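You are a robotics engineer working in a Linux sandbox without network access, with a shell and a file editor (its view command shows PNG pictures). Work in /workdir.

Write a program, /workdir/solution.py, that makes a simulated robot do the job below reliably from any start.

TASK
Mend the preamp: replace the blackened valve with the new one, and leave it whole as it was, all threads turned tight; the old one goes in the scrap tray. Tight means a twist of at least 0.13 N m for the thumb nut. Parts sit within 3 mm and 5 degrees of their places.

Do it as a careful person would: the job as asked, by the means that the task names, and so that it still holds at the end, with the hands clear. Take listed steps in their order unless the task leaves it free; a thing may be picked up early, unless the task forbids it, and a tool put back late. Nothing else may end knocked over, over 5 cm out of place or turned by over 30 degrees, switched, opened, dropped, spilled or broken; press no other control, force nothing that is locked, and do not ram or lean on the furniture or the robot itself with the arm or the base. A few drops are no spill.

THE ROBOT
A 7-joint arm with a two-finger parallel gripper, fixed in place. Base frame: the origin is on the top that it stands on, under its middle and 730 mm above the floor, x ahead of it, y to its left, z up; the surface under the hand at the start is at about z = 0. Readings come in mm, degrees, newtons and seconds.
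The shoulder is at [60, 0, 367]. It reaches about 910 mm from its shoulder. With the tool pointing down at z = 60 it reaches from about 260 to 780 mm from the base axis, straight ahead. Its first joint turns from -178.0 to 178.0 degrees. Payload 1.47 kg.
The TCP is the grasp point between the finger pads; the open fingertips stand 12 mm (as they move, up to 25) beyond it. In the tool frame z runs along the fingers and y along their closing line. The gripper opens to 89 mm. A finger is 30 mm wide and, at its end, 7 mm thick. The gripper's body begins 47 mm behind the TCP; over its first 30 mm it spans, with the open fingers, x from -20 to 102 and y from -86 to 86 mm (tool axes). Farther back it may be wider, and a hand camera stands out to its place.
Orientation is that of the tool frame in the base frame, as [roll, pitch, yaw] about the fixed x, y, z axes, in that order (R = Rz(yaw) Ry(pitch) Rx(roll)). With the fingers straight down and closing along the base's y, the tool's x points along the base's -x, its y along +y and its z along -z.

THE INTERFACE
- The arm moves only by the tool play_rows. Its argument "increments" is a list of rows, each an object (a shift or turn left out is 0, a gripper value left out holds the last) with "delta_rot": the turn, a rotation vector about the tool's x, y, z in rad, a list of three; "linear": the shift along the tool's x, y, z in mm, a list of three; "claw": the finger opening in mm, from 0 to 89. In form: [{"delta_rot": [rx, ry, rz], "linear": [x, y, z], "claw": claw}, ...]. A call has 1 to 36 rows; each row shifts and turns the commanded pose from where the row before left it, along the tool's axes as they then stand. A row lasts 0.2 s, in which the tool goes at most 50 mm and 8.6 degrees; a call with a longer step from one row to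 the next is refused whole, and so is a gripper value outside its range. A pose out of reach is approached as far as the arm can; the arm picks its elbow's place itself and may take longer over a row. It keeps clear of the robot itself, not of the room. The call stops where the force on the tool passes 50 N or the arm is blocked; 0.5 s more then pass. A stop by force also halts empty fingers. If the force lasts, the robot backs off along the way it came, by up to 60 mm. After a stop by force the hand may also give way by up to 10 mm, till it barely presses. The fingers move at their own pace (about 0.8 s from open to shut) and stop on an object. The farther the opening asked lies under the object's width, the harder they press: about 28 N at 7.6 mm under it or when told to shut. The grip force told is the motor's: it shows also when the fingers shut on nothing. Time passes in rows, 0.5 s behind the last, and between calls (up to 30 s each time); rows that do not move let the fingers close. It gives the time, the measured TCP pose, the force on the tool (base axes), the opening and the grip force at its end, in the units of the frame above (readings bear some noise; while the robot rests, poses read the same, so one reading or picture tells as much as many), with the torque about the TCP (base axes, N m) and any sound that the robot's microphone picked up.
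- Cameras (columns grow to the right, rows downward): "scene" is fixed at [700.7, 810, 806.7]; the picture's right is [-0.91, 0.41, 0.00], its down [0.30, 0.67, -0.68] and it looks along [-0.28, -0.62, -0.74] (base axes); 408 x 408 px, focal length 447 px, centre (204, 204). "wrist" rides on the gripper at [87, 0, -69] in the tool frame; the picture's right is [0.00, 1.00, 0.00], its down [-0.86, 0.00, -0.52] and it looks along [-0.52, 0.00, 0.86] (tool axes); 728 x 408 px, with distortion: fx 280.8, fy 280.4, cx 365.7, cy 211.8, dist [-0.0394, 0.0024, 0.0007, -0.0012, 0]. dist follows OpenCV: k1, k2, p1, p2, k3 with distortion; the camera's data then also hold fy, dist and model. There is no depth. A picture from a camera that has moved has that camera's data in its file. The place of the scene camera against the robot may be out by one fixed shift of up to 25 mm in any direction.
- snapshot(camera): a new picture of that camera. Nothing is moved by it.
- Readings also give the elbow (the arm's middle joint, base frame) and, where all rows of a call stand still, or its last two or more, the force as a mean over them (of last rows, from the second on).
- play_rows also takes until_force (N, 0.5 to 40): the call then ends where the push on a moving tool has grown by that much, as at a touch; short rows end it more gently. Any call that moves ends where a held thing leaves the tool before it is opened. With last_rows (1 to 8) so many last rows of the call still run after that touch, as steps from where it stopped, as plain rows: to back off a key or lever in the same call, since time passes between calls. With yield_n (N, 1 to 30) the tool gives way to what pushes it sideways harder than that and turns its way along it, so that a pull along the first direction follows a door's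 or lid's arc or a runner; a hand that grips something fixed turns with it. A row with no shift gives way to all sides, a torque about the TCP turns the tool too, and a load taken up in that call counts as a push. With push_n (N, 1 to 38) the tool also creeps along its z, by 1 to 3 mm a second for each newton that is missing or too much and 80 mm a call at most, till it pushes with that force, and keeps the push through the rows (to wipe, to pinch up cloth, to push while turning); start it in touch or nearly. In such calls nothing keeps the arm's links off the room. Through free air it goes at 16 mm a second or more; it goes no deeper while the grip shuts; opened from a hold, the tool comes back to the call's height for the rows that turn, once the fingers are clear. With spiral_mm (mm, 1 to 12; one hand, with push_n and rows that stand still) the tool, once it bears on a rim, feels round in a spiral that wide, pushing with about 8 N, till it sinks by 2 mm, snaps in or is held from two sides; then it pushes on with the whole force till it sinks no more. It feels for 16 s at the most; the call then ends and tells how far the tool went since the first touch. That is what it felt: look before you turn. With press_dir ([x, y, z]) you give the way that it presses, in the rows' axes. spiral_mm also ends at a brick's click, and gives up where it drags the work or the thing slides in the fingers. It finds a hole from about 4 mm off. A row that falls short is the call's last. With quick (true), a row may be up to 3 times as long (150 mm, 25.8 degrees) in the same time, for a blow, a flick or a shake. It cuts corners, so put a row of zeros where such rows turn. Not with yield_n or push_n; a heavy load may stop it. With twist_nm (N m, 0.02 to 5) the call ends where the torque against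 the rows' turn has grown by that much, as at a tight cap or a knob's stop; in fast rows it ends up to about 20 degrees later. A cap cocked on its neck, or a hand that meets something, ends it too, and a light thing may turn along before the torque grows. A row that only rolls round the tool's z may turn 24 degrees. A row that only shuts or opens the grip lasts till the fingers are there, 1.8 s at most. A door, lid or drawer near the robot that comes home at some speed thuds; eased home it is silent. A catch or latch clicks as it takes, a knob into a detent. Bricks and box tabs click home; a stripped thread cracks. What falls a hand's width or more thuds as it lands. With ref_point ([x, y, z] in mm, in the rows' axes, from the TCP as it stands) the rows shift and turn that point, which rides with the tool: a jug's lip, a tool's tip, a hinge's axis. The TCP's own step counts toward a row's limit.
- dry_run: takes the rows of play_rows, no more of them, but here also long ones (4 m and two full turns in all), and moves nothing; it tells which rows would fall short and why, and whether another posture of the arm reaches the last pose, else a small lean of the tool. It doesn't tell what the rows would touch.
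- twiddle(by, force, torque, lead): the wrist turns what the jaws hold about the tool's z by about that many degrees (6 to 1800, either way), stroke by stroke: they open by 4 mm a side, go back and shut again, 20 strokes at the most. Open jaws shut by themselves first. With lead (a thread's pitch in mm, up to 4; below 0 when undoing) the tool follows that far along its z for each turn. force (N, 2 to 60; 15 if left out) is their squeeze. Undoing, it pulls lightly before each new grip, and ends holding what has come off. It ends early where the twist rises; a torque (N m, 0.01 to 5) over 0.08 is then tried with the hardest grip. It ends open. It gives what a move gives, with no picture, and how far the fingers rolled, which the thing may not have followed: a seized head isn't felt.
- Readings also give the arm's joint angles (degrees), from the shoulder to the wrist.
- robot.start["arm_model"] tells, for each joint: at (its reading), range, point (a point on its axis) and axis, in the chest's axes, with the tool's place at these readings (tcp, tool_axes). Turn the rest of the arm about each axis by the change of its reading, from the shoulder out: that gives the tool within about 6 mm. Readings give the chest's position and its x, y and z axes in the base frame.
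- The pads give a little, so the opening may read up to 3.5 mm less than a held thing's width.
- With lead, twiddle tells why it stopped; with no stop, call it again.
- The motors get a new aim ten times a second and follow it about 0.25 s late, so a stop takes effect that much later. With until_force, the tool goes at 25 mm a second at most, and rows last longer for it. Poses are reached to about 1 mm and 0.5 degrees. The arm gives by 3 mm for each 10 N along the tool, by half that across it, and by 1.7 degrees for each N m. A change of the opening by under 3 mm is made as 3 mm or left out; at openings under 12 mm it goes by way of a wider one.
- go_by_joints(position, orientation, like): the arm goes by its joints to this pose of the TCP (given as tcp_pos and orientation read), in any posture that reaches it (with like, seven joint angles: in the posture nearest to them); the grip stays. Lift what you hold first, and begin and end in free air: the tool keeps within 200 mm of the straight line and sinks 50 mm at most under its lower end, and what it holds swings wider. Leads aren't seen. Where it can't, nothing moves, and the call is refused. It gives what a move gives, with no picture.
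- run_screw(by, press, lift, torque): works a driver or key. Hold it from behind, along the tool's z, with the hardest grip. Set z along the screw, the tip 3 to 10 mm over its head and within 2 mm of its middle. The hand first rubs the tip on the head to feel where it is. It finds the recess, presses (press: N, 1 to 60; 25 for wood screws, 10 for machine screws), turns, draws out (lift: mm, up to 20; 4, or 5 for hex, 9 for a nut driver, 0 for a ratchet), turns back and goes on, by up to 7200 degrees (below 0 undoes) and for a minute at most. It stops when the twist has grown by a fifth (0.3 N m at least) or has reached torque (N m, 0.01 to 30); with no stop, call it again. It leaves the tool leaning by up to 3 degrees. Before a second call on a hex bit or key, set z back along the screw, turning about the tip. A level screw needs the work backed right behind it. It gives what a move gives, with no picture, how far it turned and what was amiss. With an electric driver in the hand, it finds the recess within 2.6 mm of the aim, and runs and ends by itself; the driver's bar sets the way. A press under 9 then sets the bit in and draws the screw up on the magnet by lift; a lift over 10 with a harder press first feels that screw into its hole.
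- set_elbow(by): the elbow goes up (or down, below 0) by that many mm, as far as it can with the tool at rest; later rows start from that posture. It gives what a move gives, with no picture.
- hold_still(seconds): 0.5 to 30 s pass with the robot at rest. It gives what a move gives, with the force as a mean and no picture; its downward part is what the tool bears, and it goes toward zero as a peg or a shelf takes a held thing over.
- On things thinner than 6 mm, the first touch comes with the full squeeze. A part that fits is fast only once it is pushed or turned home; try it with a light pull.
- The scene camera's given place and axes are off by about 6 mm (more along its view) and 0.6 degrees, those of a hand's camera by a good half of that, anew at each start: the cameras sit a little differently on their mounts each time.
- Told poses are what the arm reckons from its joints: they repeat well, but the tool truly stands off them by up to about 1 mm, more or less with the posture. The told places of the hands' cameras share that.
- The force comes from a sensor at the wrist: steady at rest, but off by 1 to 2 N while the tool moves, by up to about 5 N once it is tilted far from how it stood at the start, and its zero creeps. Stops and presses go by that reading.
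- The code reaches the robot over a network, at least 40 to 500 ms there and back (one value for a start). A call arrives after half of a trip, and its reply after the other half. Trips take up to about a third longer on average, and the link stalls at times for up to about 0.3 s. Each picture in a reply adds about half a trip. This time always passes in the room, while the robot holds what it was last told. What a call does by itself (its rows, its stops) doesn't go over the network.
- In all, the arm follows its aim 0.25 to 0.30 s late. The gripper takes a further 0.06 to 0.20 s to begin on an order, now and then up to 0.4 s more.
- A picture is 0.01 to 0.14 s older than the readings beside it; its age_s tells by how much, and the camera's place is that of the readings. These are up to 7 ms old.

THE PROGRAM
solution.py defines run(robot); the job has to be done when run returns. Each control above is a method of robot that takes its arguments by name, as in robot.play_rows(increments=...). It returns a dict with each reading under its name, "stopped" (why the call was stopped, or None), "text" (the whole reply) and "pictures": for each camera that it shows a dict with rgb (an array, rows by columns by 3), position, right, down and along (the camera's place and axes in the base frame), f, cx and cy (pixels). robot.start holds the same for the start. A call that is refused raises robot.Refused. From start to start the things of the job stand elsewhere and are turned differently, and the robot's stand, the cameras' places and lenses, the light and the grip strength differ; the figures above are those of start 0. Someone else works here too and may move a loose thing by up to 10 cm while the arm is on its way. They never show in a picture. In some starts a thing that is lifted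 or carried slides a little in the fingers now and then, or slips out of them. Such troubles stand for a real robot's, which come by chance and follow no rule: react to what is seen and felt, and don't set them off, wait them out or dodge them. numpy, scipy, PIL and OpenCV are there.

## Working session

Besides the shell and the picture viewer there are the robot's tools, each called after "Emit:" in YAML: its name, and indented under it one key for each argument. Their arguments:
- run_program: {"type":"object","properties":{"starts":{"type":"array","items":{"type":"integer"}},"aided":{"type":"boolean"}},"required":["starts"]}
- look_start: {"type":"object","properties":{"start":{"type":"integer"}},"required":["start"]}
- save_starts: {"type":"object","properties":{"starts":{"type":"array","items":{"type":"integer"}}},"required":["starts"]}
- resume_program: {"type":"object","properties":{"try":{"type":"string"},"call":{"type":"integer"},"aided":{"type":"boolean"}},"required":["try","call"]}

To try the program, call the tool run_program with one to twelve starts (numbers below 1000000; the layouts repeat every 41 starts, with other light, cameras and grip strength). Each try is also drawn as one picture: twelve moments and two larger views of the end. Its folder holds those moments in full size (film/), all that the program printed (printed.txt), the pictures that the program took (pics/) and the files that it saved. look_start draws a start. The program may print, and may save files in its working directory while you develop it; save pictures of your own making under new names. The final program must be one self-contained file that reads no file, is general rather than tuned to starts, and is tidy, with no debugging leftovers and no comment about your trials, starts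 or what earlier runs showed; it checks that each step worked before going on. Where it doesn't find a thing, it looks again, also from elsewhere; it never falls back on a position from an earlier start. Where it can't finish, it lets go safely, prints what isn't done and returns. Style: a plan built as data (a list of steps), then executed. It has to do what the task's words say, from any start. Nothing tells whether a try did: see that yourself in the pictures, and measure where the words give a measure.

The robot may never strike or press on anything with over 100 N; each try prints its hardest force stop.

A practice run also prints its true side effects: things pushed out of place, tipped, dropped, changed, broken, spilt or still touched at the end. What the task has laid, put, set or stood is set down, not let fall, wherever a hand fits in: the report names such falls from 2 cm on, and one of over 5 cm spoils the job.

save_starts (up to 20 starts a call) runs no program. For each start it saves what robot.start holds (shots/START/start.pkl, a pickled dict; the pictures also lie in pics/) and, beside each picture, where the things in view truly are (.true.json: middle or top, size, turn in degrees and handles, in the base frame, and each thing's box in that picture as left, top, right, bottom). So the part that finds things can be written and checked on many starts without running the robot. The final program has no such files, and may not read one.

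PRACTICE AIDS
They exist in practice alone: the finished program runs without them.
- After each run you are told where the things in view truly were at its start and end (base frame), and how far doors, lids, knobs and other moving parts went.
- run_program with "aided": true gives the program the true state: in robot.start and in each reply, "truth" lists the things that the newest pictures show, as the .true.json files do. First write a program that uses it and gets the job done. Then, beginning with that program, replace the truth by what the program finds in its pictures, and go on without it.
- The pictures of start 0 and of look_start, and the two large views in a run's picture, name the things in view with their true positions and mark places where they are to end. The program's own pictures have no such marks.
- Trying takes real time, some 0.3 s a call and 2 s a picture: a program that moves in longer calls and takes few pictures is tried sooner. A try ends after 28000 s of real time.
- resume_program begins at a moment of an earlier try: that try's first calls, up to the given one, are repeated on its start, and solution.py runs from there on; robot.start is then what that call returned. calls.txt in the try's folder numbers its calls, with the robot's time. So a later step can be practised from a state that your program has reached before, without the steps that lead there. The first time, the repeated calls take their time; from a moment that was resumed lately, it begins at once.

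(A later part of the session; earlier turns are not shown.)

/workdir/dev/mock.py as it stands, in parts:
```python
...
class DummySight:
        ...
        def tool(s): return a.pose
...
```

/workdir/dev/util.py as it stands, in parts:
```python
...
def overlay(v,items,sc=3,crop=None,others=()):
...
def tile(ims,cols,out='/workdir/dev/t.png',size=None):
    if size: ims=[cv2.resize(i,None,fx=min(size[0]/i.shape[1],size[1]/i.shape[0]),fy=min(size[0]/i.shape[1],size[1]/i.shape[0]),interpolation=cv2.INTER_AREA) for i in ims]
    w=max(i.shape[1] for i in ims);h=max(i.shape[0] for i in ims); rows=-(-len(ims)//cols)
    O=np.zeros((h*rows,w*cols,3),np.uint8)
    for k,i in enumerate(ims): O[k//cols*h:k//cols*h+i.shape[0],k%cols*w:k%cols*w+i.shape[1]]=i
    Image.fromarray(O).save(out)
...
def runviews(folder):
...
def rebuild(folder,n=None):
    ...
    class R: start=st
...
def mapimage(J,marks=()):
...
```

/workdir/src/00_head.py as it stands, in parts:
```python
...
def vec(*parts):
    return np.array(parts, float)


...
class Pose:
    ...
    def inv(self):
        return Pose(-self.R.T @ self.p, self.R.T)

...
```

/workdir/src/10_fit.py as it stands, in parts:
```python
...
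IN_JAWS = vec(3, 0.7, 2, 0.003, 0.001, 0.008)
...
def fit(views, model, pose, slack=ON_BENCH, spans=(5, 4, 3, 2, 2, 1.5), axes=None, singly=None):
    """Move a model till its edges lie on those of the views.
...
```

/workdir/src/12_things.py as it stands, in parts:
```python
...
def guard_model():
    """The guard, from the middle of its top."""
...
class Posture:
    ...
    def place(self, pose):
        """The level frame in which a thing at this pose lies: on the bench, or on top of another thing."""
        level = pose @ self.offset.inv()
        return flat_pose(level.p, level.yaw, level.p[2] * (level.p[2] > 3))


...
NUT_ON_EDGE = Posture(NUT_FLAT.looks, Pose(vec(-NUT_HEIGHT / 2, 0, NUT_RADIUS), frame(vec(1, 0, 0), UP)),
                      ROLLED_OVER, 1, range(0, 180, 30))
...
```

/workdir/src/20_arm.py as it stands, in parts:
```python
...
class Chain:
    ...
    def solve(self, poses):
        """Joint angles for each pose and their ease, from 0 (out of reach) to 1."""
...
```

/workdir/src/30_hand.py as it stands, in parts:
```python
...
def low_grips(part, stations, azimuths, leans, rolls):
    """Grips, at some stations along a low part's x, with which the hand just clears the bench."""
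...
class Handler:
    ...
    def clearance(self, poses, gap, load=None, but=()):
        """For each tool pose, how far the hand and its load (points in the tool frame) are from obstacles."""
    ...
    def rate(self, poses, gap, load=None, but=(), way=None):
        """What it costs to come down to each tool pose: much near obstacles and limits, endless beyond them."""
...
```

View /workdir/dev/t.png

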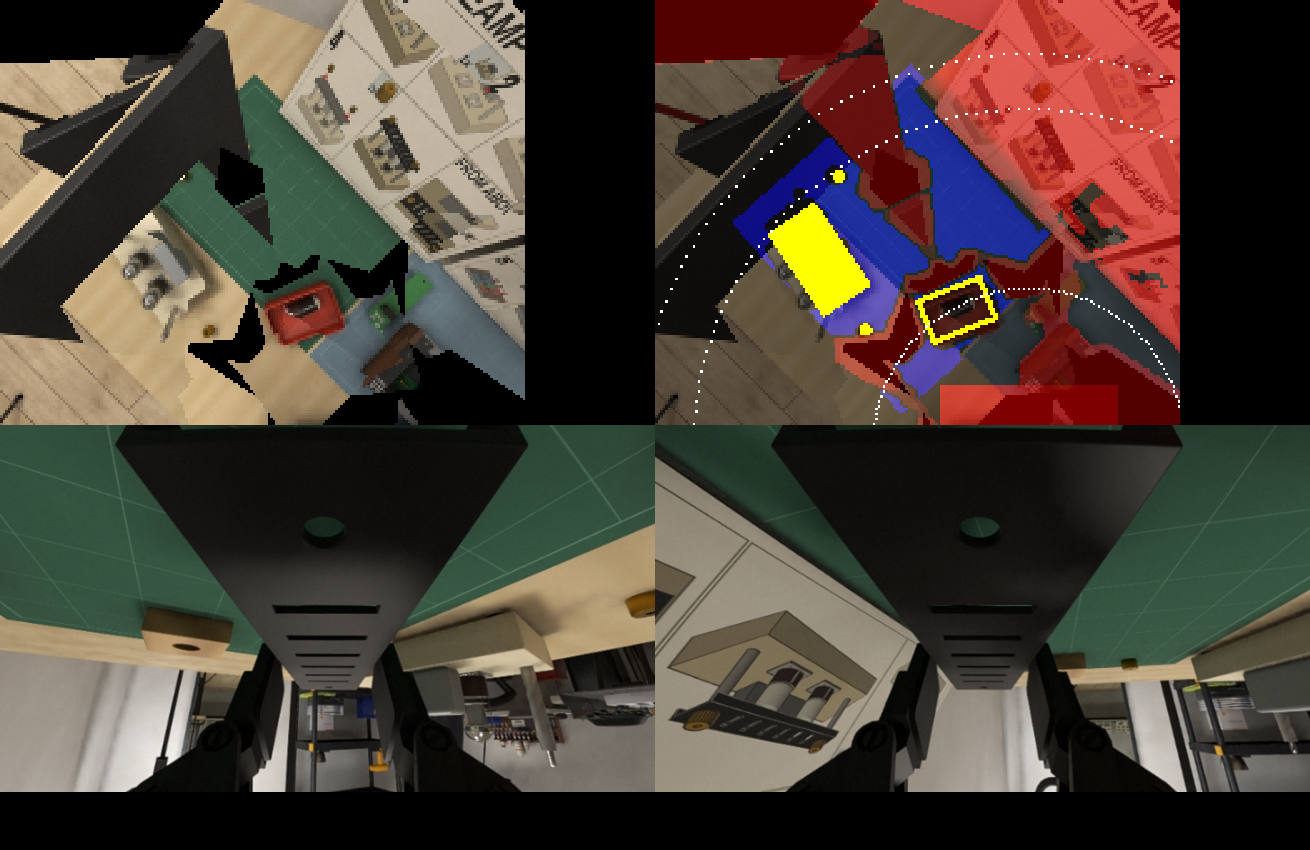

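```bash
cd /workdir/dev && sed -n '/^class Sight/,/^def wood_hues/p' ../src/12_things.py | head -70; sed -n '/def hides/,/^$/p' ../src/10_fit.py; cat > t1.py <<'E'
from util import *
V=runviews('/workdir/runs/045_start107'); ns=sorted(V)
ims=[]
for n in (309,319,324):
    v=V[n]
    if v.held:
        im=overlay(v,[(v.held,v.tool@v.grasp)],1); im[...,2]=np.where(v.clear<0.5,120,im[...,2])
        print(fit([v],v.held,v.tool@v.grasp,IN_JAWS,axes=v.tool.R)[1])
    else: im=overlay(v,[(guard_model(),V[319].parts['guard'])],1)
    ims.append(im)
tile(ims,2)
E
python t1.py
```

```text
class Sight:
    """Some views together, read as materials."""

    def __init__(self, views, wood):
        self.views, self.wood, self.images = views, wood, {}

    def image(self, view, materials):
        """How much each pixel looks like one of the materials, beside whether it is clear."""
        if (id(view), materials) not in self.images:
            hues = view.hues - self.wood.astype(np.float32)
            far = np.min([(((hues - np.float32(MATERIALS[name][0])) / np.float32(MATERIALS[name][1])) ** 2).sum(2)
                          for name in materials], 0)
            self.images[id(view), materials] = np.dstack([view.clear / (1 + far ** 3), view.clear])
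        return self.images[id(view), materials]

    def each(self, materials, points):
        """For each view and point: the likeness to the materials, and whether the point is in view."""
        both = np.array([view.sample(self.image(view, materials), view.project(points)) for view in self.views])
        return both[..., 0], both[..., 1]

    def share(self, materials, points):
        """The mean likeness over the views and over the points' last axis; low where little is in view."""
        like, seen = self.each(materials, points)
        return like.sum((0, -1)) / np.maximum(seen.sum((0, -1)), 0.7 * points.shape[-2])

    def score(self, looks, places):
        """How well a thing's looks fit at each of some places (x, y, yaw, z), from 0 to 1."""
        x0, y0, yaw, z0 = places.T[..., None]
        cos, sin = np.cos(np.radians(yaw)), np.sin(np.radians(yaw))
        total = 0
        for materials, weight, points in looks:
            x, y, z = points.T
            share = self.share(materials, np.dstack([x0 + cos * x - sin * y, y0 + sin * x + cos * y, z0 + z]))
            if materials is BENCH:
                share[places[:, 3] > 0] = 0.6
            total = total + abs(weight) * np.log(0.05 + 0.95 * (share if weight > 0 else 1 - share))
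        return np.exp(total / sum(abs(weight) for _, weight, _ in looks))

    def search(self, looks, spots, turns=36, count=5):
        """The best few places for a thing, as (score, pose), with its first patch over one of the spots."""
        materials, _, points = looks[0]
        anchor = points.mean(0)
        likeness = self.share(materials, spots[:, None] + grid((-3, 3), (-3, 3), anchor[2]))
        spots = spots[np.argsort(-likeness)[:min(600, (likeness > 0.15).sum())]]
        if not len(spots):
            return []
        places = np.vstack([np.insert(spots - turn("z", yaw) @ anchor * (1, 1, 0), 2, yaw, 1)
                            for yaw in np.arange(turns) * 360 / turns])
        scores, found = self.score(looks, places), []
        steps = np.array(list(product(*[(0, -1, 1)] * 3, (0,))))
        while len(found) < count and scores.max() > 0.1:
            best = places[scores.argmax()]
            scores[scores.argmax()] = 0
            for size in (3, 3, 2, 2, 1, 1, 0.5):
                near = best + steps * size
                tried = self.score(looks, near)
                best = near[tried.argmax()]
            scores[np.linalg.norm((places - best) * (1, 1, 0, 1), axis=1) < 30] = 0
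            found.append((float(tried.max()), flat_pose(best, *best[2:])))
        return sorted(found, key=lambda entry: -entry[0])


# A thing's looks are patches: their materials, their weight (below 0: anything else) and their points.

@dataclass(eq=False)
class Posture:
    """A way for a thing to lie: its looks in a level frame on the bench, and its own frame in that one."""
    looks: list
    offset: Pose
    slack: np.ndarray
    def hides(self, eye, points, grow=-0.3):
        """Which of the points lie behind the model's solids, all in the model's frame."""
        ray = points - eye
        ray[np.abs(ray) < 1e-9] = 1e-9
        end = 1 - 0.5 / np.linalg.norm(ray, axis=1)
        hidden = np.zeros(len(points), bool)
        for low, high in self.boxes:
            a, b = (low - grow - eye) / ray, (high + grow - eye) / ray
            enter, leave = np.minimum(a, b).max(1), np.maximum(a, b).min(1)
            hidden |= np.maximum(enter, 0) < np.minimum(leave, end)
        flat = (ray[:, :2] ** 2).sum(1)
        for x, y, z0, z1, radius in self.drums:
            off = eye[:2] - (x, y)
            middle = -(ray[:, :2] @ off) / flat
            half = np.sqrt(np.maximum(middle ** 2 - (off @ off - (radius + grow) ** 2) / flat, 0))
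            a, b = (z0 - grow - eye[2]) / ray[:, 2], (z1 + grow - eye[2]) / ray[:, 2]
            enter = np.maximum(middle - half, np.minimum(a, b))
            leave = np.minimum(middle + half, np.maximum(a, b))
            hidden |= np.maximum(enter, 0) < np.minimum(leave, end)
        return hidden

0.8188405797101449
0.7463768115942029
```

View /workdir/dev/t.png

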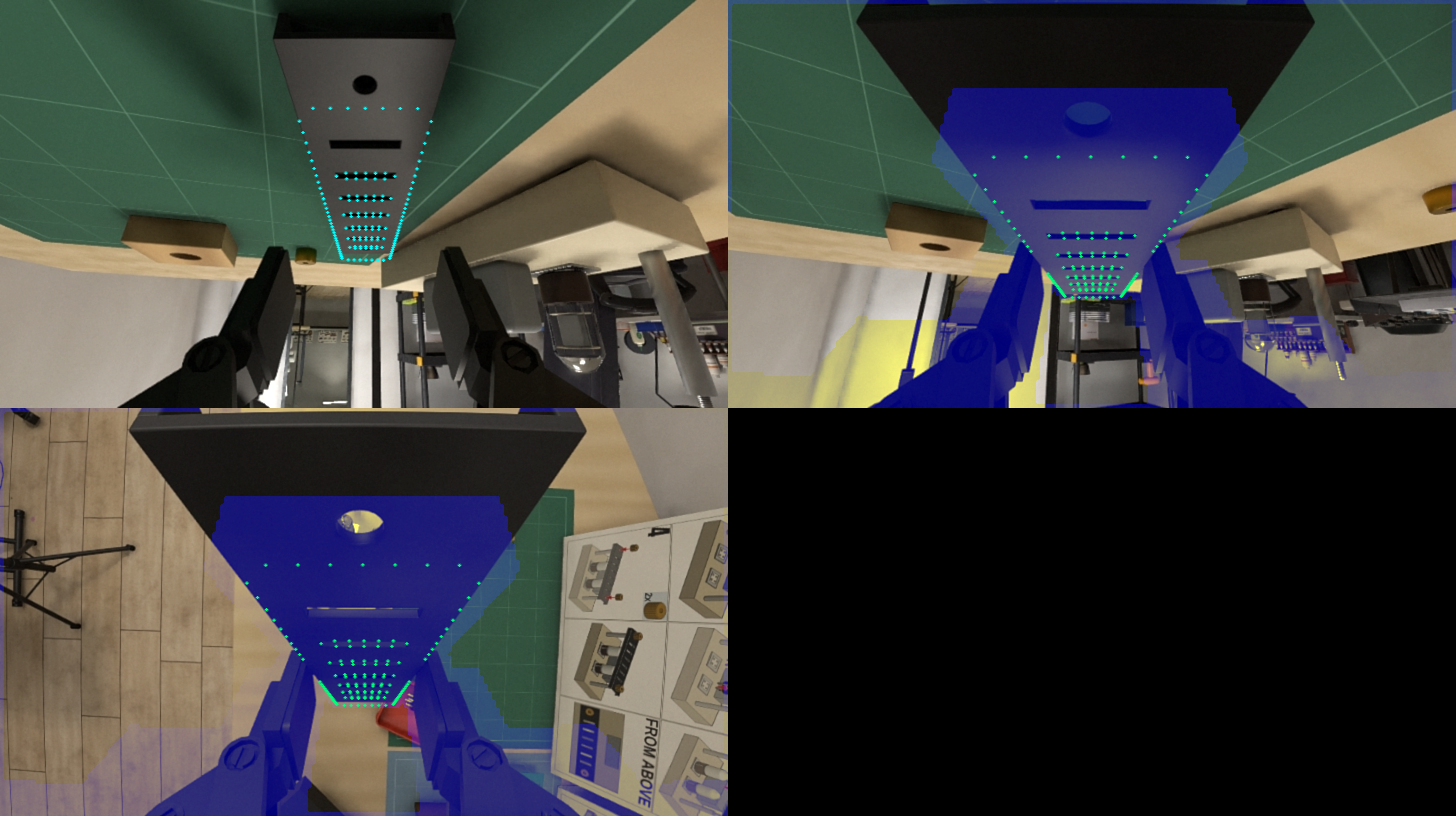

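```bash
cd /workdir/dev && sed -n '/^def guard_model/,/^def preamp_model/p' ../src/12_things.py; sed -n '/^def hand_/,/^class\|^MATER/p' ../src/12_things.py | head -50; grep 'seen left' ../runs/045_start108/trace.txt; cat > t4.py <<'E'
from util import *
J=rebuild('045_start108'); b=J.bench; part=b.nuts[0]; part.posture=NUT_ON_EDGE
print(part.pose.p,part.place.yaw,part.pose.R[:,2])
skews = [end + skew for end in (0, 180) for skew in range(-30, 31, 15)]
for lean in (62,50,40,30):
    grips=low_grips(part,(0,),skews,(lean,),(0,)); poses=[part.place@g for _,g in grips]
    print(lean,J.chain.solve(poses)[1],J.clearance(poses,part.opening,but=[part]),J.rate(poses,part.opening,but=[part]),np.array([part.pose.inv()(p(vec(0,0,15))) for p in poses[2:3]]),sep='\n   ')
ims=mapimage(J,[part.pose.p]); tile(ims,2)
E
python t4.py
```

```text
def guard_model():
    """The guard, from the middle of its top."""
    model = Model().oblong(-96, 96, -22, 22, 0, 6).box(-96, 96, -22, 22, -GUARD_HEIGHT, 0)
    for side in (-1, 1):
        model.line((-96, 22 * side, -GUARD_HEIGHT), (96, 22 * side, -GUARD_HEIGHT), 6)
        for x in (11 * side, 33 * side, 55 * side):
            model.oblong(x - 2.5, x + 2.5, -13, 13, 0, 5)
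    return model


def valve_model(cap_height, cap_radius):
    """A valve, from the middle of its base's underside, with z toward its top and its stripe at -y."""
    return (Model().ring(0, 0, 0, BASE_RADIUS, 40).ring(0, 0, BASE_HEIGHT, BASE_RADIUS, 24)
            .ring(0, 0, cap_height, cap_radius, 36).drum(0, 0, -PIN, 0, 9.5)
            .drum(0, 0, 0, BASE_HEIGHT, BASE_RADIUS).drum(0, 0, BASE_HEIGHT, 56, cap_radius)
            .outline(0, 0, 0, BASE_HEIGHT, BASE_RADIUS, 10).outline(0, 0, 23, 46, GLASS_RADIUS, 6))


def tray_model():
    """The scrap tray, from the middle of its underside."""
    model = Model().box(-42, 42, -64, 64, 0, TRAY_FLOOR - 2)
    for side in (-1, 1):
        model.line((45 * side, -56, TRAY_RIM), (45 * side, 56, TRAY_RIM))
        model.line((-34, 67.5 * side, TRAY_RIM), (34, 67.5 * side, TRAY_RIM))
        model.box(*sorted(side * vec(41, 46)), -68, 68, 0, TRAY_RIM)
        model.box(-46, 46, *sorted(side * vec(63, 68)), 0, TRAY_RIM)
    return model


def preamp_model(guard=False, nuts=(), empty=()):
   seen left thumb nut True [565.13 339.8    9.41] 171.24 
   seen left thumb nut True [565.42 339.37   9.4 ] 174.55 
   seen left thumb nut True [565.7  341.2    9.31] 176.22 
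   seen left thumb nut True [565.12 340.01   9.49] 176.24 
[565.7  341.2    9.31] -3.549624103538821 [ 1.   -0.06  0.  ]
62
   [1.   0.9  0.59 0.26 1.   0.   0.   0.   0.   0.  ]
   [0. 0. 0. 0. 0. 0. 0. 0. 0. 0.]
   [inf inf inf inf inf inf inf inf inf inf]
   [[11.12  0.    9.33]]
50
   [1.   1.   1.   0.66 1.   0.   0.   0.   0.   0.  ]
   [0.   0.   0.   0.   0.   9.84 2.45 2.13 2.13 2.13]
   [inf inf inf inf inf inf inf inf inf inf]
   [[11.1   0.   10.37]]
40
   [1.   1.   1.   0.94 1.   0.63 0.   0.   0.   0.  ]
   [0.   0.   0.   0.   0.   9.41 8.28 8.74 8.74 8.74]
   [inf inf inf inf inf 3.2 inf inf inf inf]
   [[10.48  0.   11.11]]
30
   [1.   1.   0.97 0.7  0.37 1.   0.65 0.   0.   0.  ]
   [ 0.    0.    0.    0.    0.    9.27  9.37 14.92 14.41 14.  ]
   [ inf  inf  inf  inf  inf 1.08 2.4   inf  inf  inf]
   [[ 9.34  0.   11.71]]
```

View /workdir/dev/t.png

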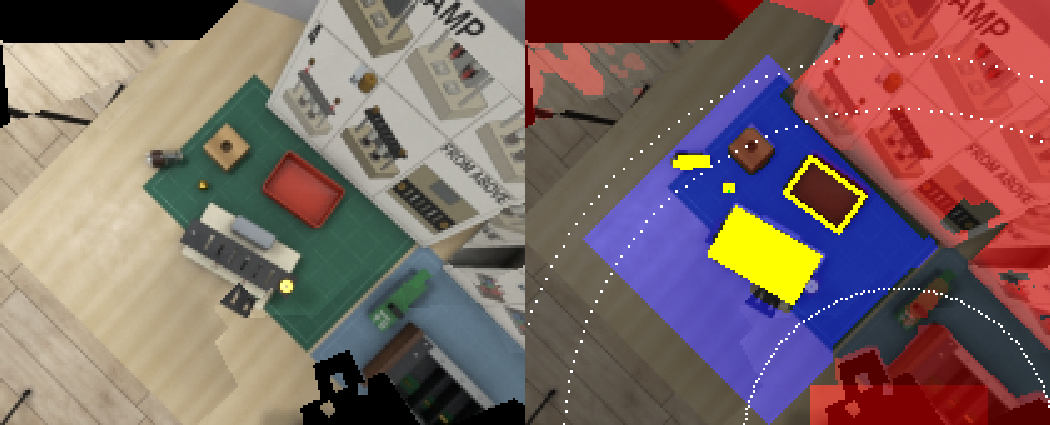

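```bash
cd /workdir && wc -l src/*.py && cat src/16_bench.py
```

```text
  134 src/00_head.py
  351 src/10_fit.py
  242 src/12_things.py
   91 src/14_ground.py
  163 src/16_bench.py
  196 src/20_arm.py
  401 src/30_hand.py
  500 src/40_job.py
 2078 total
WIDE, NARROW = 16.0, 9.0  # how much wider than a part the jaws open, as a rule and in a tight place


@dataclass(eq=False)
class Part:
    """A thing of the job.  It is fitted at its home in the preamp, held, or loose at its pose."""
    name: str
    model: Model
    postures: list
    width: float = 0.0
    home: Pose = None
    fitted: bool = False
    pose: Pose = None
    posture: Posture = None
    undone: float = 0.0
    missed: bool = True
    spare_opening: float = WIDE

    @property
    def opening(self):
        """How far the jaws open for it."""
        return self.width + self.spare_opening

    @property
    def place(self):
        return self.posture.place(self.pose)

    def posture_at(self, tilt):
        """The posture into which it settles from a tilt."""
        return min(self.postures, key=lambda posture: abs(posture.offset.tilt - min(tilt, 180 - tilt)))

    def lay(self, pose):
        """Note that it lies on the bench under a pose."""
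        self.posture = self.posture_at(pose.tilt)
        place = self.posture.place(pose)
        self.pose = flat_pose(place.p, place.yaw) @ self.posture.offset


class Bench:
    """What is known of the things on the bench and in the hand."""

    def __init__(self):
        self.preamp = Part("preamp", None, [])
        self.tray = Part("scrap tray", tray_model(), [TRAY_FLAT])
        self.guard = Part("guard", guard_model(), [GUARD_FLAT], 44, Pose(UP * GUARD_TOP), True)
        self.nuts = [Part(f"{name} thumb nut", nut_model(), [NUT_FLAT, NUT_ON_EDGE], 19,
                          Pose(vec(x, 0, GUARD_TOP)), True) for name, x in (("left", -STUD), ("right", STUD))]
        self.old = Part("blackened valve", valve_model(50.2, 13.4), [LYING, STANDING], 27.6, None, True)
        self.new = Part("new valve", valve_model(46.0, 12.0), [LYING, STANDING], 27.6)
        self.parts = [self.preamp, self.tray, self.guard, *self.nuts, self.old, self.new]
        self.held = self.grasp = self.wood = self.ground = None
        self.set_fitted(self.guard, True)

    def set_fitted(self, part, fitted):
        """Note that a part is in the preamp or out of it, which changes the preamp's shape."""
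        part.fitted, part.missed = fitted, False
        empty = [] if self.old.fitted or self.new.fitted else [np.sign(self.old.home.p[0])]
        self.preamp.model = preamp_model(self.guard.fitted, [np.sign(n.home.p[0]) for n in self.nuts if n.fitted], empty)
        self.preamp.postures = [preamp_posture(self.guard.fitted)]

    def home(self, part):
        """Where a part sits when it is fitted."""
        return flat_pose(self.preamp.pose(part.home.p), self.preamp.pose.yaw, self.preamp.pose(part.home.p)[2])

    def loose(self):
        return [part for part in self.parts if not part.fitted and part is not self.held]

    def note_scrapped(self, sight):
        """If the old valve is loose and something of its size is seen in the tray, count it as part of the tray."""
        if self.old in self.loose() and self.tray_is_filled(sight):
            self.parts.remove(self.old)
            self.tray.model = tray_model().box(-30, 30, -52, 52, 0, TRAY_FLOOR + 2 * BASE_RADIUS)

    def note_fallen_home(self, part):
        """Count a nut or the guard as fitted if it has fallen onto its studs; tell whether it has."""
        if part.posture in (GUARD_FLAT, NUT_FLAT):
            *aside, height = part.pose.p - self.home(part).p
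            if np.linalg.norm(aside) < 3.5 and -4 < height < (3 if part is self.guard else 8):
                part.undone = np.clip(height * 360 / PITCH, 0, THREAD)
                self.set_fitted(part, True)
        return part.fitted

    def tray_is_filled(self, sight):
        inside = grid(np.arange(-36, 37, 4), np.arange(-56, 57, 4), TRAY_FLOOR + BASE_RADIUS)
        red, seen = sight.each(("red",), self.tray.pose(inside))
        return (seen - red > 0.8).sum() > 0.12 * max(seen.sum(), len(inside))

    def things(self, but=()):
        return [(part.model, part.pose) for part in self.loose() if part.pose is not None and part not in but]

    def distance(self, points, but=()):
        """How far points lie from all obstacles but some parts."""
        return np.min([self.ground.distance(points)] +
                      [model.distance(pose.local(points)) for model, pose in self.things(but)], 0)

    def shows(self, part, pose, sight):
        """Whether a part at this pose would stand clear of the other things, and be in sight past them."""
        core, things = pose((part.model.skin(20) + part.model.middle) / 2), self.things([part])
        if any((model.distance(other.local(core)) < 1).mean() > 0.25 for model, other in things):
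            return False
        hidden = [[model.hides(other.local(view.camera.p), other.local(core), grow=1) for model, other in things]
                  for view in sight.views]
        return not things or np.any(hidden, 1).mean(1).min() < 0.7

    def supports(self, part, spots):
        """Some spots on the bench; for a part that may have been dropped, also those on top of other things."""
        levels = [spots]
        for model, pose in self.things([part]) if part.width and part.pose else []:
            x, y, _ = pose.local(spots).T
            levels += [spots[(x > low[0]) & (x < high[0]) & (y > low[1]) & (y < high[1])] + UP * pose(high)[2]
                       for low, high in model.boxes]
        return np.vstack(levels)

    def sightings(self, part, postures, sight, spots):
        """The postures and level frames that a part's colours suggest at some spots, the likeliest first."""
        found, spots = [], self.supports(part, spots)
        for posture in postures:
            for score, place in sight.search(posture.looks, spots, posture.turns):
                if score > 0.5 and self.shows(part, place @ posture.offset, sight):
                    if part.pose:
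                        score -= min(np.linalg.norm((part.pose.p - place.p)[:2]), 100) / 1000
                        if part in (self.guard, self.tray) and place.R[:, 0] @ part.pose.R[:, 0] < 0:
                            place = place @ flat_pose(0 * UP, 180)
                        if posture.slack is ROUND_ON_BENCH:
                            place = Pose(place.p, turn("z", part.pose.yaw))
                    found.append((score, posture, place))
        return [entry[1:] for entry in sorted(found, key=lambda entry: -entry[0])]

    def spot(self, part, sight, spots):
        """Look for a loose part, in its usual posture, at some spots by its colours; tell whether it is there."""
        for posture, place in self.sightings(part, part.postures[:1], sight, spots):
            part.pose, part.posture, part.missed = place @ posture.offset, posture, False
            return True
        return False

    def guesses(self, part, sight, spots):
        """How a loose part may lie, as posture, slack and poses: as it did, back on its home, or at other spots."""
        yield part.posture, part.posture.slack, [part.place @ part.posture.offset]
        if part.home and np.linalg.norm((self.home(part).p - part.pose.p)[:2]) < 40:
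            yield part.posture_at(0), NEAR_HOME, [self.home(part).raised(z) for z in (4, 8, 12, 0)]
        if spots is None:
            around = np.arange(-140, 141, 4)
            spots = grid(around, around, 0) + part.pose.p * (1, 1, 0)
        for posture, place in self.sightings(part, part.postures, sight, spots):
            yield posture, posture.slack, [place @ flat_pose((x, y), yaw) @ posture.offset
                                           for y, x, yaw in product((0, 3, -3), (0, 4, -4, 8, -8), posture.yaws)]

    def confirm(self, part, sight, spots=None):
        """Bring a loose part's pose up to date by its edges; tell whether it is near there, or at one of some spots."""
        best, found, enough = 0.55, None, 0.75 if part is self.preamp else 0.9
        for posture, slack, poses in self.guesses(part, sight, spots):
            pose, match = best_fit(sight.views, part.model, poses, slack)
            match -= np.clip((np.linalg.norm((pose.p - part.pose.p)[:2]) - 110) / 1000, 0, 0.15)
            if match > best and (slack is NEAR_HOME or self.shows(part, pose, sight)):
                best, found = match, (pose, posture)
            if best > enough:
                break
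            enough = 0.75
        if found:
            part.pose, part.posture, part.missed = *found, False
        return found is not None
```

```bash
cd /workdir && cat src/40_job.py
```

```text
# -------------------------------------------------------------------- the job

NUT_GRIP, GUARD_GRIP, VALVE_GRIP = 27.5, 15.5, 54.0  # the TCP's height over each part's origin
TIGHT = 0.22  # N m
UPRIGHT_REACH = 715.0


class Job(Handler):
    """The steps of the job.  Each can be called again after it has failed."""

    drawn = 0 * UP

    def calibrate(self):
        """Fit the hand camera's place on its mount to four views of the preamp."""
        arm, bench, preamp = self.arm, self.bench, self.bench.preamp
        centre, first = preamp.pose.p * (1, 1, 0), (135, 155, 115)[len(self.shunned) % 3]
        self.travel(Pose(centre + UP * 240, downward(self.chain.bearing(centre) + first)), claw=50)
        views = [self.look()]
        for height in (180, 180, 240):
            arm.roll(90)
            arm.go(Pose(centre + UP * height, arm.aim.R))
            views.append(self.look())
        around, fits = np.arange(-150, 151, 6), []
        misses = sorted(product((0, 5, -5), (0, 5, -5), (0, 3, -3), (0, 7, -7, 14, -14)),
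                        key=lambda miss: np.linalg.norm(vec(*miss) * (1, 1, 1.5, 0.5)))
        for view in views:
            if bench.spot(preamp, Sight([view], bench.wood), grid(around, around, 0) + centre):
                guesses = [preamp.pose @ flat_pose((x, y), yaw, z) for x, y, yaw, z in misses]
                fits.append((view, *best_fit([view], preamp.model, guesses, OFF_BENCH)))
        if not fits:
            preamp.missed = True
            raise Failed("the preamp isn't where it was")
        best = max(match for *_, match in fits)
        clear, poses, _ = zip(*(entry for entry in fits if entry[2] > best - 0.13))
        pose, _ = fit(clear, preamp.model, flat_pose(poses[0].p, poses[0].yaw), spans=(2, 3, 2, 2), singly=poses)
        preamp.pose, match = fit(views, preamp.model, pose, spans=(3, 2, 2, 1.5, 1.5), singly=[pose] * len(views))
        if match <= 0.7:
            arm.mount[:] = 0
            raise Failed("the pictures of the preamp don't agree")

    # Bringing the preamp within reach

    def slide_preamp(self, shift):
        """Slide the preamp over the bench by its guard, bearing some of its weight so that it doesn't dig in."""
        arm, bench = self.arm, self.bench
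        grips = grips_from_above(GUARD_GRIP, (0, 180))
        ends = [(bench.home(bench.guard) @ grip).shifted(shift) for _, grip in grips]
        grip = self.approach(bench.guard, grips, self.rate(ends, bench.guard.opening, but=[bench.preamp]))
        if grip is None:
            raise Failed("the guard is out of reach")
        self.close_on(bench.guard, grip)
        self.go(grip.raised(3.5))
        arrived = not self.touch(grip.raised(3.5).shifted(shift), force=30, step=3)
        slid = (arm.pose.p - grip.p) * (1, 1, 0)
        bench.preamp.pose, self.drawn = bench.preamp.pose.shifted(slid), self.drawn + slid
        self.go(grip.shifted(slid))
        arm.grip(bench.guard.opening)
        self.go(arm.aim.raised(HOVER))
        self.confirm(bench.preamp, self.look())
        if not arrived:
            raise Failed("the preamp doesn't slide as it should")

    def draw_near(self):
        """Slide the preamp toward the robot if the hand can't stand upright over both nuts."""
        bench = self.bench
        studs = np.array([bench.home(nut).p for nut in bench.nuts])
        if self.chain.radius(studs).max() < UPRIGHT_REACH:
            return
        shifts = np.vstack([circle(length, 0, 24) for length in range(10, 130, 8)])
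        beyond = np.maximum(self.chain.radius(studs + shifts[:, None]).max(1) - (UPRIGHT_REACH - 12), 0)
        chassis = bench.preamp.pose(Model().box(-98, 98, -37, 73, 10, 10).skin(12))
        room = np.min([bench.distance(chassis + part * shifts[:, None], but=[bench.preamp]).min(1) for part in (0.5, 1)], 0)
        costs = beyond / 4 + np.linalg.norm(shifts, axis=1) / 30 + 8 * np.maximum(1 - room / 25, 0) ** 2
        self.slide_preamp(shifts[costs.argmin()])

    def slide_back(self):
        if np.linalg.norm(self.drawn) > 10:
            self.slide_preamp(-self.drawn)

    # Thumb nuts

    def stroke(self, nut):
        """The two ends of the widest clear turn of the hand over a nut, as azimuths from its bearing."""
        centre = self.bench.home(nut).p + UP * NUT_GRIP
        offsets = np.arange(-150, 151, 15)
        poses = [Pose(centre, downward(self.chain.bearing(centre) + offset)) for offset in offsets]
        clear = (self.clearance(poses, nut.opening, but=[self.bench.preamp]) > 12) & (self.chain.solve(poses)[1] > 0.05)
        labels, _ = ndimage.label(clear)
        widest = offsets[labels == 1 + np.bincount(labels, minlength=2)[1:].argmax()]
        if len(widest) < 4:
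            raise Failed(f"there is no room to turn the {nut.name}")
        return widest[0], widest[-1]

    def nut_grip(self, nut, offset):
        """The grip on a nut on its stud, in its home, with the hand at an azimuth from its bearing."""
        home = self.bench.home(nut)
        return Pose(UP * (NUT_GRIP + nut.undone * PITCH / 360), downward(self.chain.bearing(home.p) + offset - home.yaw))

    def straddle(self, nut):
        """Bring the open jaws round a nut on its stud; return the ends of their stroke."""
        grip = self.approach(nut, [(0, self.nut_grip(nut, np.mean(self.stroke(nut))))])
        if grip is None:
            raise Failed(f"the {nut.name} is out of reach")
        self.come_down(nut, grip)
        return self.stroke(nut)

    def roll_to(self, nut, offset):
        """Roll the open jaws round a nut to an azimuth from its bearing."""
        aim = self.arm.aim
        self.arm.roll(wrap(azimuth(aim.R[:, 0]) - self.chain.bearing(aim.p)) - offset)
        self.arm.settle(self.bench.home(nut) @ self.nut_grip(nut, offset))

    def unscrew(self, nut):
        """Undo a nut and lift it off its stud."""
        arm = self.arm
        first, last = self.straddle(nut)
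        span = last - first
        for _ in range(int(1.6 * THREAD / span)):
            self.roll_to(nut, first)
            self.shut_on(nut)
            rise = min(span, THREAD - nut.undone)
            if not arm.roll(-span, -rise * PITCH / 360):
                raise Failed(f"the {nut.name} won't turn")
            nut.undone += rise
            if nut.undone > THREAD - 50:
                seat, before = arm.aim, arm.force[2]
                arm.go(seat.raised(4), step=2, rest=2)
                if arm.force[2] > before - 4:
                    self.hold(nut, arm.pose @ Pose(vec(0, 0, NUT_GRIP), turn("x", 180)))
                    self.go(seat.raised(8), step=2)
                    self.go(seat.raised(30), step=10)
                    return
                arm.go(seat)
            arm.grip(nut.opening)
        raise Failed(f"the {nut.name} doesn't come off")

    def remove_nut(self, nut):
        if nut.fitted:
            self.unscrew(nut)
        self.put_aside()

    def screw_down(self, nut):
        """Run a nut down its thread and turn it tight."""
        arm = self.arm
        first, last = self.straddle(nut)
        span = last - first
        for _ in range(int(1.6 * THREAD / span)):
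            self.roll_to(nut, last)
            self.shut_on(nut)
            if nut.undone > THREAD - 700:
                arm.go(arm.aim.raised(-1.2))
            drop = min(span, nut.undone)
            snug = not arm.roll(span, drop * PITCH / 360, twist_nm=0.1)
            arm.grip(nut.opening)
            if snug:
                break
            nut.undone -= drop
        else:
            raise Failed(f"the {nut.name} doesn't take its thread")
        self.roll_to(nut, (first + last) / 2)
        if not any(arm.twiddle(40, TIGHT) for _ in range(3)):
            raise Failed(f"the {nut.name} doesn't get tight")
        arm.grip(nut.opening)
        arm.go(arm.aim.raised(HOVER))

    def fit_nut(self, nut):
        bench = self.bench
        if not nut.fitted:
            self.fetch(nut, grips_from_above(NUT_GRIP, AROUND))
            bearing = self.chain.bearing(bench.home(nut).p)
            across = sorted(wrap(bench.preamp.pose.yaw + vec(90, -90) - bearing), key=abs)
            self.line_up(nut, STUD_TOP - GUARD_TOP, bearing + np.clip(across, *self.stroke(nut)))
            self.sink(nut, STUD_TOP - GUARD_TOP, 3.5)
            nut.undone = THREAD
            self.let_go(nut)
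        self.screw_down(nut)
        nut.undone = np.clip(self.height_over_home(nut) * 360 / PITCH, 0, THREAD)
        if nut.undone > THREAD / 2:
            self.unscrew(nut)
            raise Failed(f"the {nut.name} bound before it was down")

    # Taking parts out of the preamp and seating them in it

    def lift_out(self, part, grips, height, force):
        """Grip a fitted part and draw it straight up."""
        grip = self.approach(part, grips)
        if grip is None:
            raise Failed(f"the {part.name} is out of reach")
        self.close_on(part, grip)
        home = self.bench.home(part)
        if self.arm.touch(grip.raised(height), force) and not self.arm.lost:
            self.arm.go(grip)
            raise Failed(f"the {part.name} is stuck")
        self.hold(part, home.raised(height))
        self.check_held()
        self.go(grip.raised(height + 25))

    def seating_costs(self, part, grips, floor):
        """What it costs to seat a part with each of some grips on it, for which its origin is this high."""
        poses = [self.bench.home(part) @ grip.raised(-floor) for _, grip in grips]
        return self.rate(poses, part.opening, but=[self.bench.preamp])

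    def fitting(self, part, height=0.0):
        """The tool pose that has the held part at a height over its home."""
        return self.bench.home(part).raised(height) @ self.bench.grasp.inv()

    def line_up(self, part, rim, azimuths=()):
        """Bring the held part just over the rim of its home; a round one with the hand at one of some azimuths.

        It is first set on the rim a little aside: the height felt there lets a picture tell just how it is held.
        """
        arm, bench = self.arm, self.bench
        spins = [azimuth(self.fitting(part).R[:, 0]) - angle for angle in azimuths] or [0]
        grasps = [bench.grasp @ flat_pose(0 * UP, spin) for spin in spins]
        costs = self.rate([bench.home(part) @ grasp.inv() for grasp in grasps], part.opening, but=[bench.preamp])
        if np.isinf(costs.min()):
            raise Failed(f"the place of the {part.name} is out of reach")
        bench.grasp = grasps[(costs + 0.2 * np.arange(len(costs))).argmin()]
        for _ in range(3):
            before = bench.preamp.pose
            self.travel(self.fitting(part, rim + 25))
            view = self.look()
            self.check_grasp(view)
            self.confirm(bench.preamp, view)
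            if np.linalg.norm(bench.preamp.pose.p - before.p) < 12:
                break
        for offset in (3.5, -4.5) if part is bench.guard else (2.2, -3):
            aside = self.fitting(part, rim).shifted(offset * arm.aim.R[:, 1])
            self.go(aside.raised(10), step=5)
            if self.touch(aside.raised(-5)):
                self.check_grasp(self.look(), bench.home(part).p[2] + rim)
                self.go(arm.aim.raised(3))
                return
            self.go(aside.raised(10), step=5)
        raise Failed(f"the {part.name} meets no rim")

    def sink(self, part, rim, enough):
        """Lower a part that is lined up till it has sunk enough below the rim, lifting it for each new try."""
        arm, bench = self.arm, self.bench
        threaded, idle = part in bench.nuts, arm.force[2]
        for attempt, miss in enumerate([*np.zeros((3, 3)), *circle(0.7, 0, 5), *circle(1.4, 0, 6)]):
            goal = self.fitting(part, rim).shifted(miss)
            arm.settle(goal.raised(3))
            self.touch(goal.raised(-enough - 7), force=4)
            if 0.5 < goal.p[2] - arm.pose.p[2] < enough:
                self.touch(goal.raised(-enough - 7), force=8)
            if threaded and attempt and goal.p[2] - arm.pose.p[2] < 2:
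                arm.press(8, spiral_mm=3)
                self.check_held()
            sunk = goal.p[2] - arm.pose.p[2]
            if sunk > enough:
                return
            view = self.look()
            if sunk < 0.5:
                self.check_grasp(view, bench.home(part).p[2] + rim)
            if attempt:
                self.confirm(bench.preamp, view)
            self.go(arm.aim.raised(3 + max(sunk, 0)))
            if threaded and arm.force[2] < idle - 4.5:  # It has caught its thread after all.
                return self.go(arm.aim.raised(-3))
        raise Failed(f"the {part.name} doesn't go into its place")

    def let_go(self, part):
        """Leave the held part fitted."""
        self.release()
        self.bench.set_fitted(part, True)

    def height_over_home(self, part):
        """How far a fitted part stands over its home, as seen from where the hand is."""
        view = self.look()
        self.confirm(self.bench.preamp, view)
        home = self.bench.home(part)
        pose, match = best_fit([view], part.model, [home.raised(z) for z in (0, 2.5, 5)], AT_HOME)
        if match < 0.5:
            raise Failed(f"the {part.name} is not to be seen in its place")
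        return pose.p[2] - home.p[2]

    # The guard

    def remove_guard(self):
        if self.bench.guard.fitted:
            self.lift_out(self.bench.guard, grips_from_above(GUARD_GRIP, (0, 180)), 16, 12)
        self.put_aside()

    def fit_guard(self):
        guard = self.bench.guard
        if not guard.fitted:
            grips = grips_from_above(GUARD_HEIGHT + GUARD_GRIP, (0, 180))
            self.fetch(guard, grips, self.seating_costs(guard, grips, GUARD_HEIGHT))
            self.line_up(guard, GUARD_RIM)
            self.sink(guard, GUARD_RIM, GUARD_RIM - 2)
            self.let_go(guard)

    # The valves

    def tell_valves_apart(self):
        """See which of the two fitted valves is the blackened one, from as many sides as that takes."""
        bench = self.bench
        sockets = [Pose(vec(SOCKET * side, 0, SOCKET_TOP)) for side in (-1, 1)]
        for angle in (-90, 90, -45, 135):
            self.travel(bench.preamp.place @ Pose(UP * 160 - 30 * heading(angle), downward(angle)), claw=80)
            view = self.look()
            self.confirm(bench.preamp, view)
            signs = np.subtract(*(soundness(view, bench.preamp.pose @ socket) for socket in sockets))
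            if abs(np.sign(signs).sum()) == 2 and np.abs(signs).min() > 0.08:
                bench.old.home = bench.new.home = sockets[int(signs[0] > 0)]
                return
        raise Failed("the two valves look alike")

    def pull_old_valve(self):
        if self.bench.old.fitted:
            self.lift_out(self.bench.old, grips_from_above(VALVE_GRIP, (0, 180, 20, 160, -20, 200)), 22, 30)

    def scrap_old_valve(self):
        """Lay the old valve in the tray, as flat as the hand can, and see that it lies there."""
        bench, old = self.bench, self.bench.old
        if old not in bench.parts:
            return
        if bench.held is not old:
            self.seize(old)
        self.inspect(bench.tray)
        tray = bench.tray.pose
        turns = [downward(tray.yaw + angle, lean) for angle in AROUND for lean in range(0, 66, 5)]
        poses = [self.resting(tray.p, axes, TRAY_FLOOR) for axes in turns]
        across, _, slope = np.array([(pose @ bench.grasp).R[:, 2] @ tray.R for pose in poses]).T
        costs = self.rate(poses, old.opening, way=UP * HOVER) + 3 * slope ** 2 + 2 * across ** 2
        if np.isinf(costs.min()):
            raise Failed("the scrap tray is out of reach")
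        goal = poses[costs.argmin()]
        self.travel(goal.raised(HOVER))
        self.set_down(goal)
        bench.note_scrapped(self.inspect(bench.tray))
        if old in bench.parts:
            raise Failed("the blackened valve doesn't lie in the tray")

    def stand_up(self, valve):
        """Stand a valve on its pins, so that it can be gripped from above."""
        self.inspect(valve)
        if valve.posture is not STANDING:
            self.fetch(valve, low_grips(valve, (42,), 180 + vec(0, 10, -10, 20, -20, 30, -30), (55, 60, 51), (0,)))
            self.check_grasp(self.look())
            self.put_aside()

    def find_stripe(self, valve):
        """The azimuth of a standing valve's stripe, from a view that faces it."""
        centre = valve.pose.p * (1, 1, 0) + UP * (PIN + VALVE_GRIP + HOVER)
        bearing, offset = self.chain.bearing(centre), 0.0
        for _ in range(7):
            self.travel(Pose(centre, downward(bearing + np.clip(offset, -155, 155))), claw=valve.opening)
            view = self.look()
            self.confirm(valve, view)
            if valve.posture is not STANDING:
                raise Failed(f"the {valve.name} has fallen over")
            centre = vec(*valve.pose.p[:2], centre[2])
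            angle = stripe_angle(view, valve.pose)
            if angle is None:
                offset = wrap(offset + 75)
                continue
            stripe = valve.pose.yaw + angle - 90
            if abs(wrap(stripe - azimuth(view.camera.p - centre))) < 30:
                return stripe
            offset = wrap(stripe - bearing)
        raise Failed(f"the stripe on the {valve.name} is not to be seen")

    def fit_new_valve(self):
        """Grip the standing valve with its stripe in the camera's sight, and put it in with that toward the mark."""
        bench, new = self.bench, self.bench.new
        self.stand_up(new)
        new.pose = stood = flat_pose(new.pose.p, self.find_stripe(new) + 90, PIN)
        offsets = vec(40, -40, 50, -50, 60, -60)
        grips = grips_from_above(PIN + VALVE_GRIP, offsets - 90)
        self.fetch(new, grips, self.seating_costs(new, grips, PIN) + np.abs(offsets) / 20)
        view = self.look()
        self.check_grasp(view)
        angle = stripe_angle(view, view.tool @ bench.grasp)
        if np.linalg.norm(new.pose.p - stood.p) > 5 or abs(angle or 0) > 10:
            raise Failed("the new valve has been turned since its stripe was seen")
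        if abs(angle or 0) > 2.5:
            bench.grasp = bench.grasp @ flat_pose(0 * UP, 0.6 * angle)
        for _ in range(3):
            self.line_up(new, PIN)
            self.sink(new, PIN, 0.7)
            if self.push_home(new):
                return self.let_go(new)
            self.go(self.arm.aim.raised(PIN + 8), step=3)
        raise Failed("the new valve doesn't go home")

    def push_home(self, valve):
        """Push a valve whose pins are at their holes, turning it as they twist it; tell whether it snapped home."""
        arm, bench = self.arm, self.bench
        forces, idle = [14, 22, 30, 30], arm.moment[2]
        for _ in range(9):
            snapped, torque = arm.press(forces[0], yield_n=2)
            if snapped:
                return True
            self.check_held()
            pins, twist = (arm.pose @ bench.grasp)(-UP * PIN / 2), torque - idle
            sunk = PIN + self.fitting(valve).p[2] - arm.pose.p[2]
            if not (forces[0] - 10) / 8 < sunk < PIN + 8:
                break
            if abs(twist) > 0.07:
                spin = 1.5 * np.sign(twist) if sunk < 5 else np.clip(4 * twist, -1, 1)
                bench.grasp = bench.grasp @ flat_pose(0 * UP, -spin)
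            if abs(twist) <= (0.07 if sunk < 5 else 0.12):
                forces.pop(0)
            if not forces:
                break
            self.go(self.fitting(valve).shifted(pins - bench.home(valve)(-UP * PIN / 2)))
        return False

    # Ending and recovering

    def look_over(self):
        """See that the preamp is whole and that the old valve lies in the tray, and leave the hand clear."""
        if not self.bench.tray_is_filled(self.inspect(self.bench.tray)):
            raise Failed("the blackened valve doesn't lie in the tray")
        self.inspect(self.bench.preamp)
        self.go(self.chain.overhead(self.arm.aim, 330))

    def get_clear(self):
        """Get the hand away from whatever it is at."""
        arm = self.arm
        arm.aim = arm.pose
        if not self.bench.held and arm.gap < 70:
            arm.grip(max(arm.gap + 14, 30))
        if arm.aim.p[2] < CRUISE - HOVER:
            self.touch(arm.aim.backed(HOVER), force=15, step=5)

    def recover(self):
        """After a failure: take a fresh look, and set on the bench whatever is held or has fallen badly."""
        self.shunned.append(self.headed_for)
        self.get_clear()
        self.survey()
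        self.put_aside()
        for part in self.bench.loose():
            astray = part.posture is NUT_ON_EDGE or part.width and part.place.p[2] > 0
            if astray and not self.bench.note_fallen_home(part):
                self.seize(part)
                self.put_aside()

    def give_up(self):
        """Leave the hand empty and clear, lowering what it holds onto whatever is below if there is no better place."""
        with suppress(Failed):
            self.get_clear()
            self.put_aside()
        with suppress(Failed):
            if self.bench.held and self.touch(self.arm.aim.raised(15 - self.arm.aim.p[2]), step=5):
                self.release()
            self.go(self.chain.overhead(self.arm.aim, 330))


# ------------------------------------------------------------------- the plan

TRIES = 5


def make_plan(job):
    """The steps in their order: what each is called, what does it, and on what."""
    left, right = job.bench.nuts
    return [
        ("find the things on the bench", job.survey),
        ("calibrate the hand camera", job.calibrate),
        ("bring the preamp within reach", job.draw_near),
        ("take off the left thumb nut", job.remove_nut, left),
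        ("take off the right thumb nut", job.remove_nut, right),
        ("take off the guard", job.remove_guard),
        ("tell which valve is blackened", job.tell_valves_apart),
        ("pull the blackened valve", job.pull_old_valve),
        ("lay the blackened valve in the scrap tray", job.scrap_old_valve),
        ("fit the new valve", job.fit_new_valve),
        ("put the guard back", job.fit_guard),
        ("screw on the left thumb nut", job.fit_nut, left),
        ("screw on the right thumb nut", job.fit_nut, right),
        ("slide the preamp back", job.slide_back),
        ("look the work over", job.look_over),
    ]


def carry_out(job, name, action, *arguments):
    """Do a step, recovering and trying again if it fails; tell whether it worked."""
    for attempt in range(TRIES):
        try:
            if attempt:
                job.recover()
            action(*arguments)
            return True
        except Failed as trouble:
            print(f"Trying to {name}: {trouble}.")
    return False


def run(robot):
    job = Job(robot)
    plan = make_plan(job)
    for number, step in enumerate(plan):
        if not carry_out(job, *step):
            job.give_up()
            print("Not done: " + "; ".join(name for name, *_ in plan[number:]) + ".")
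            return
    print("The preamp is mended.")
```

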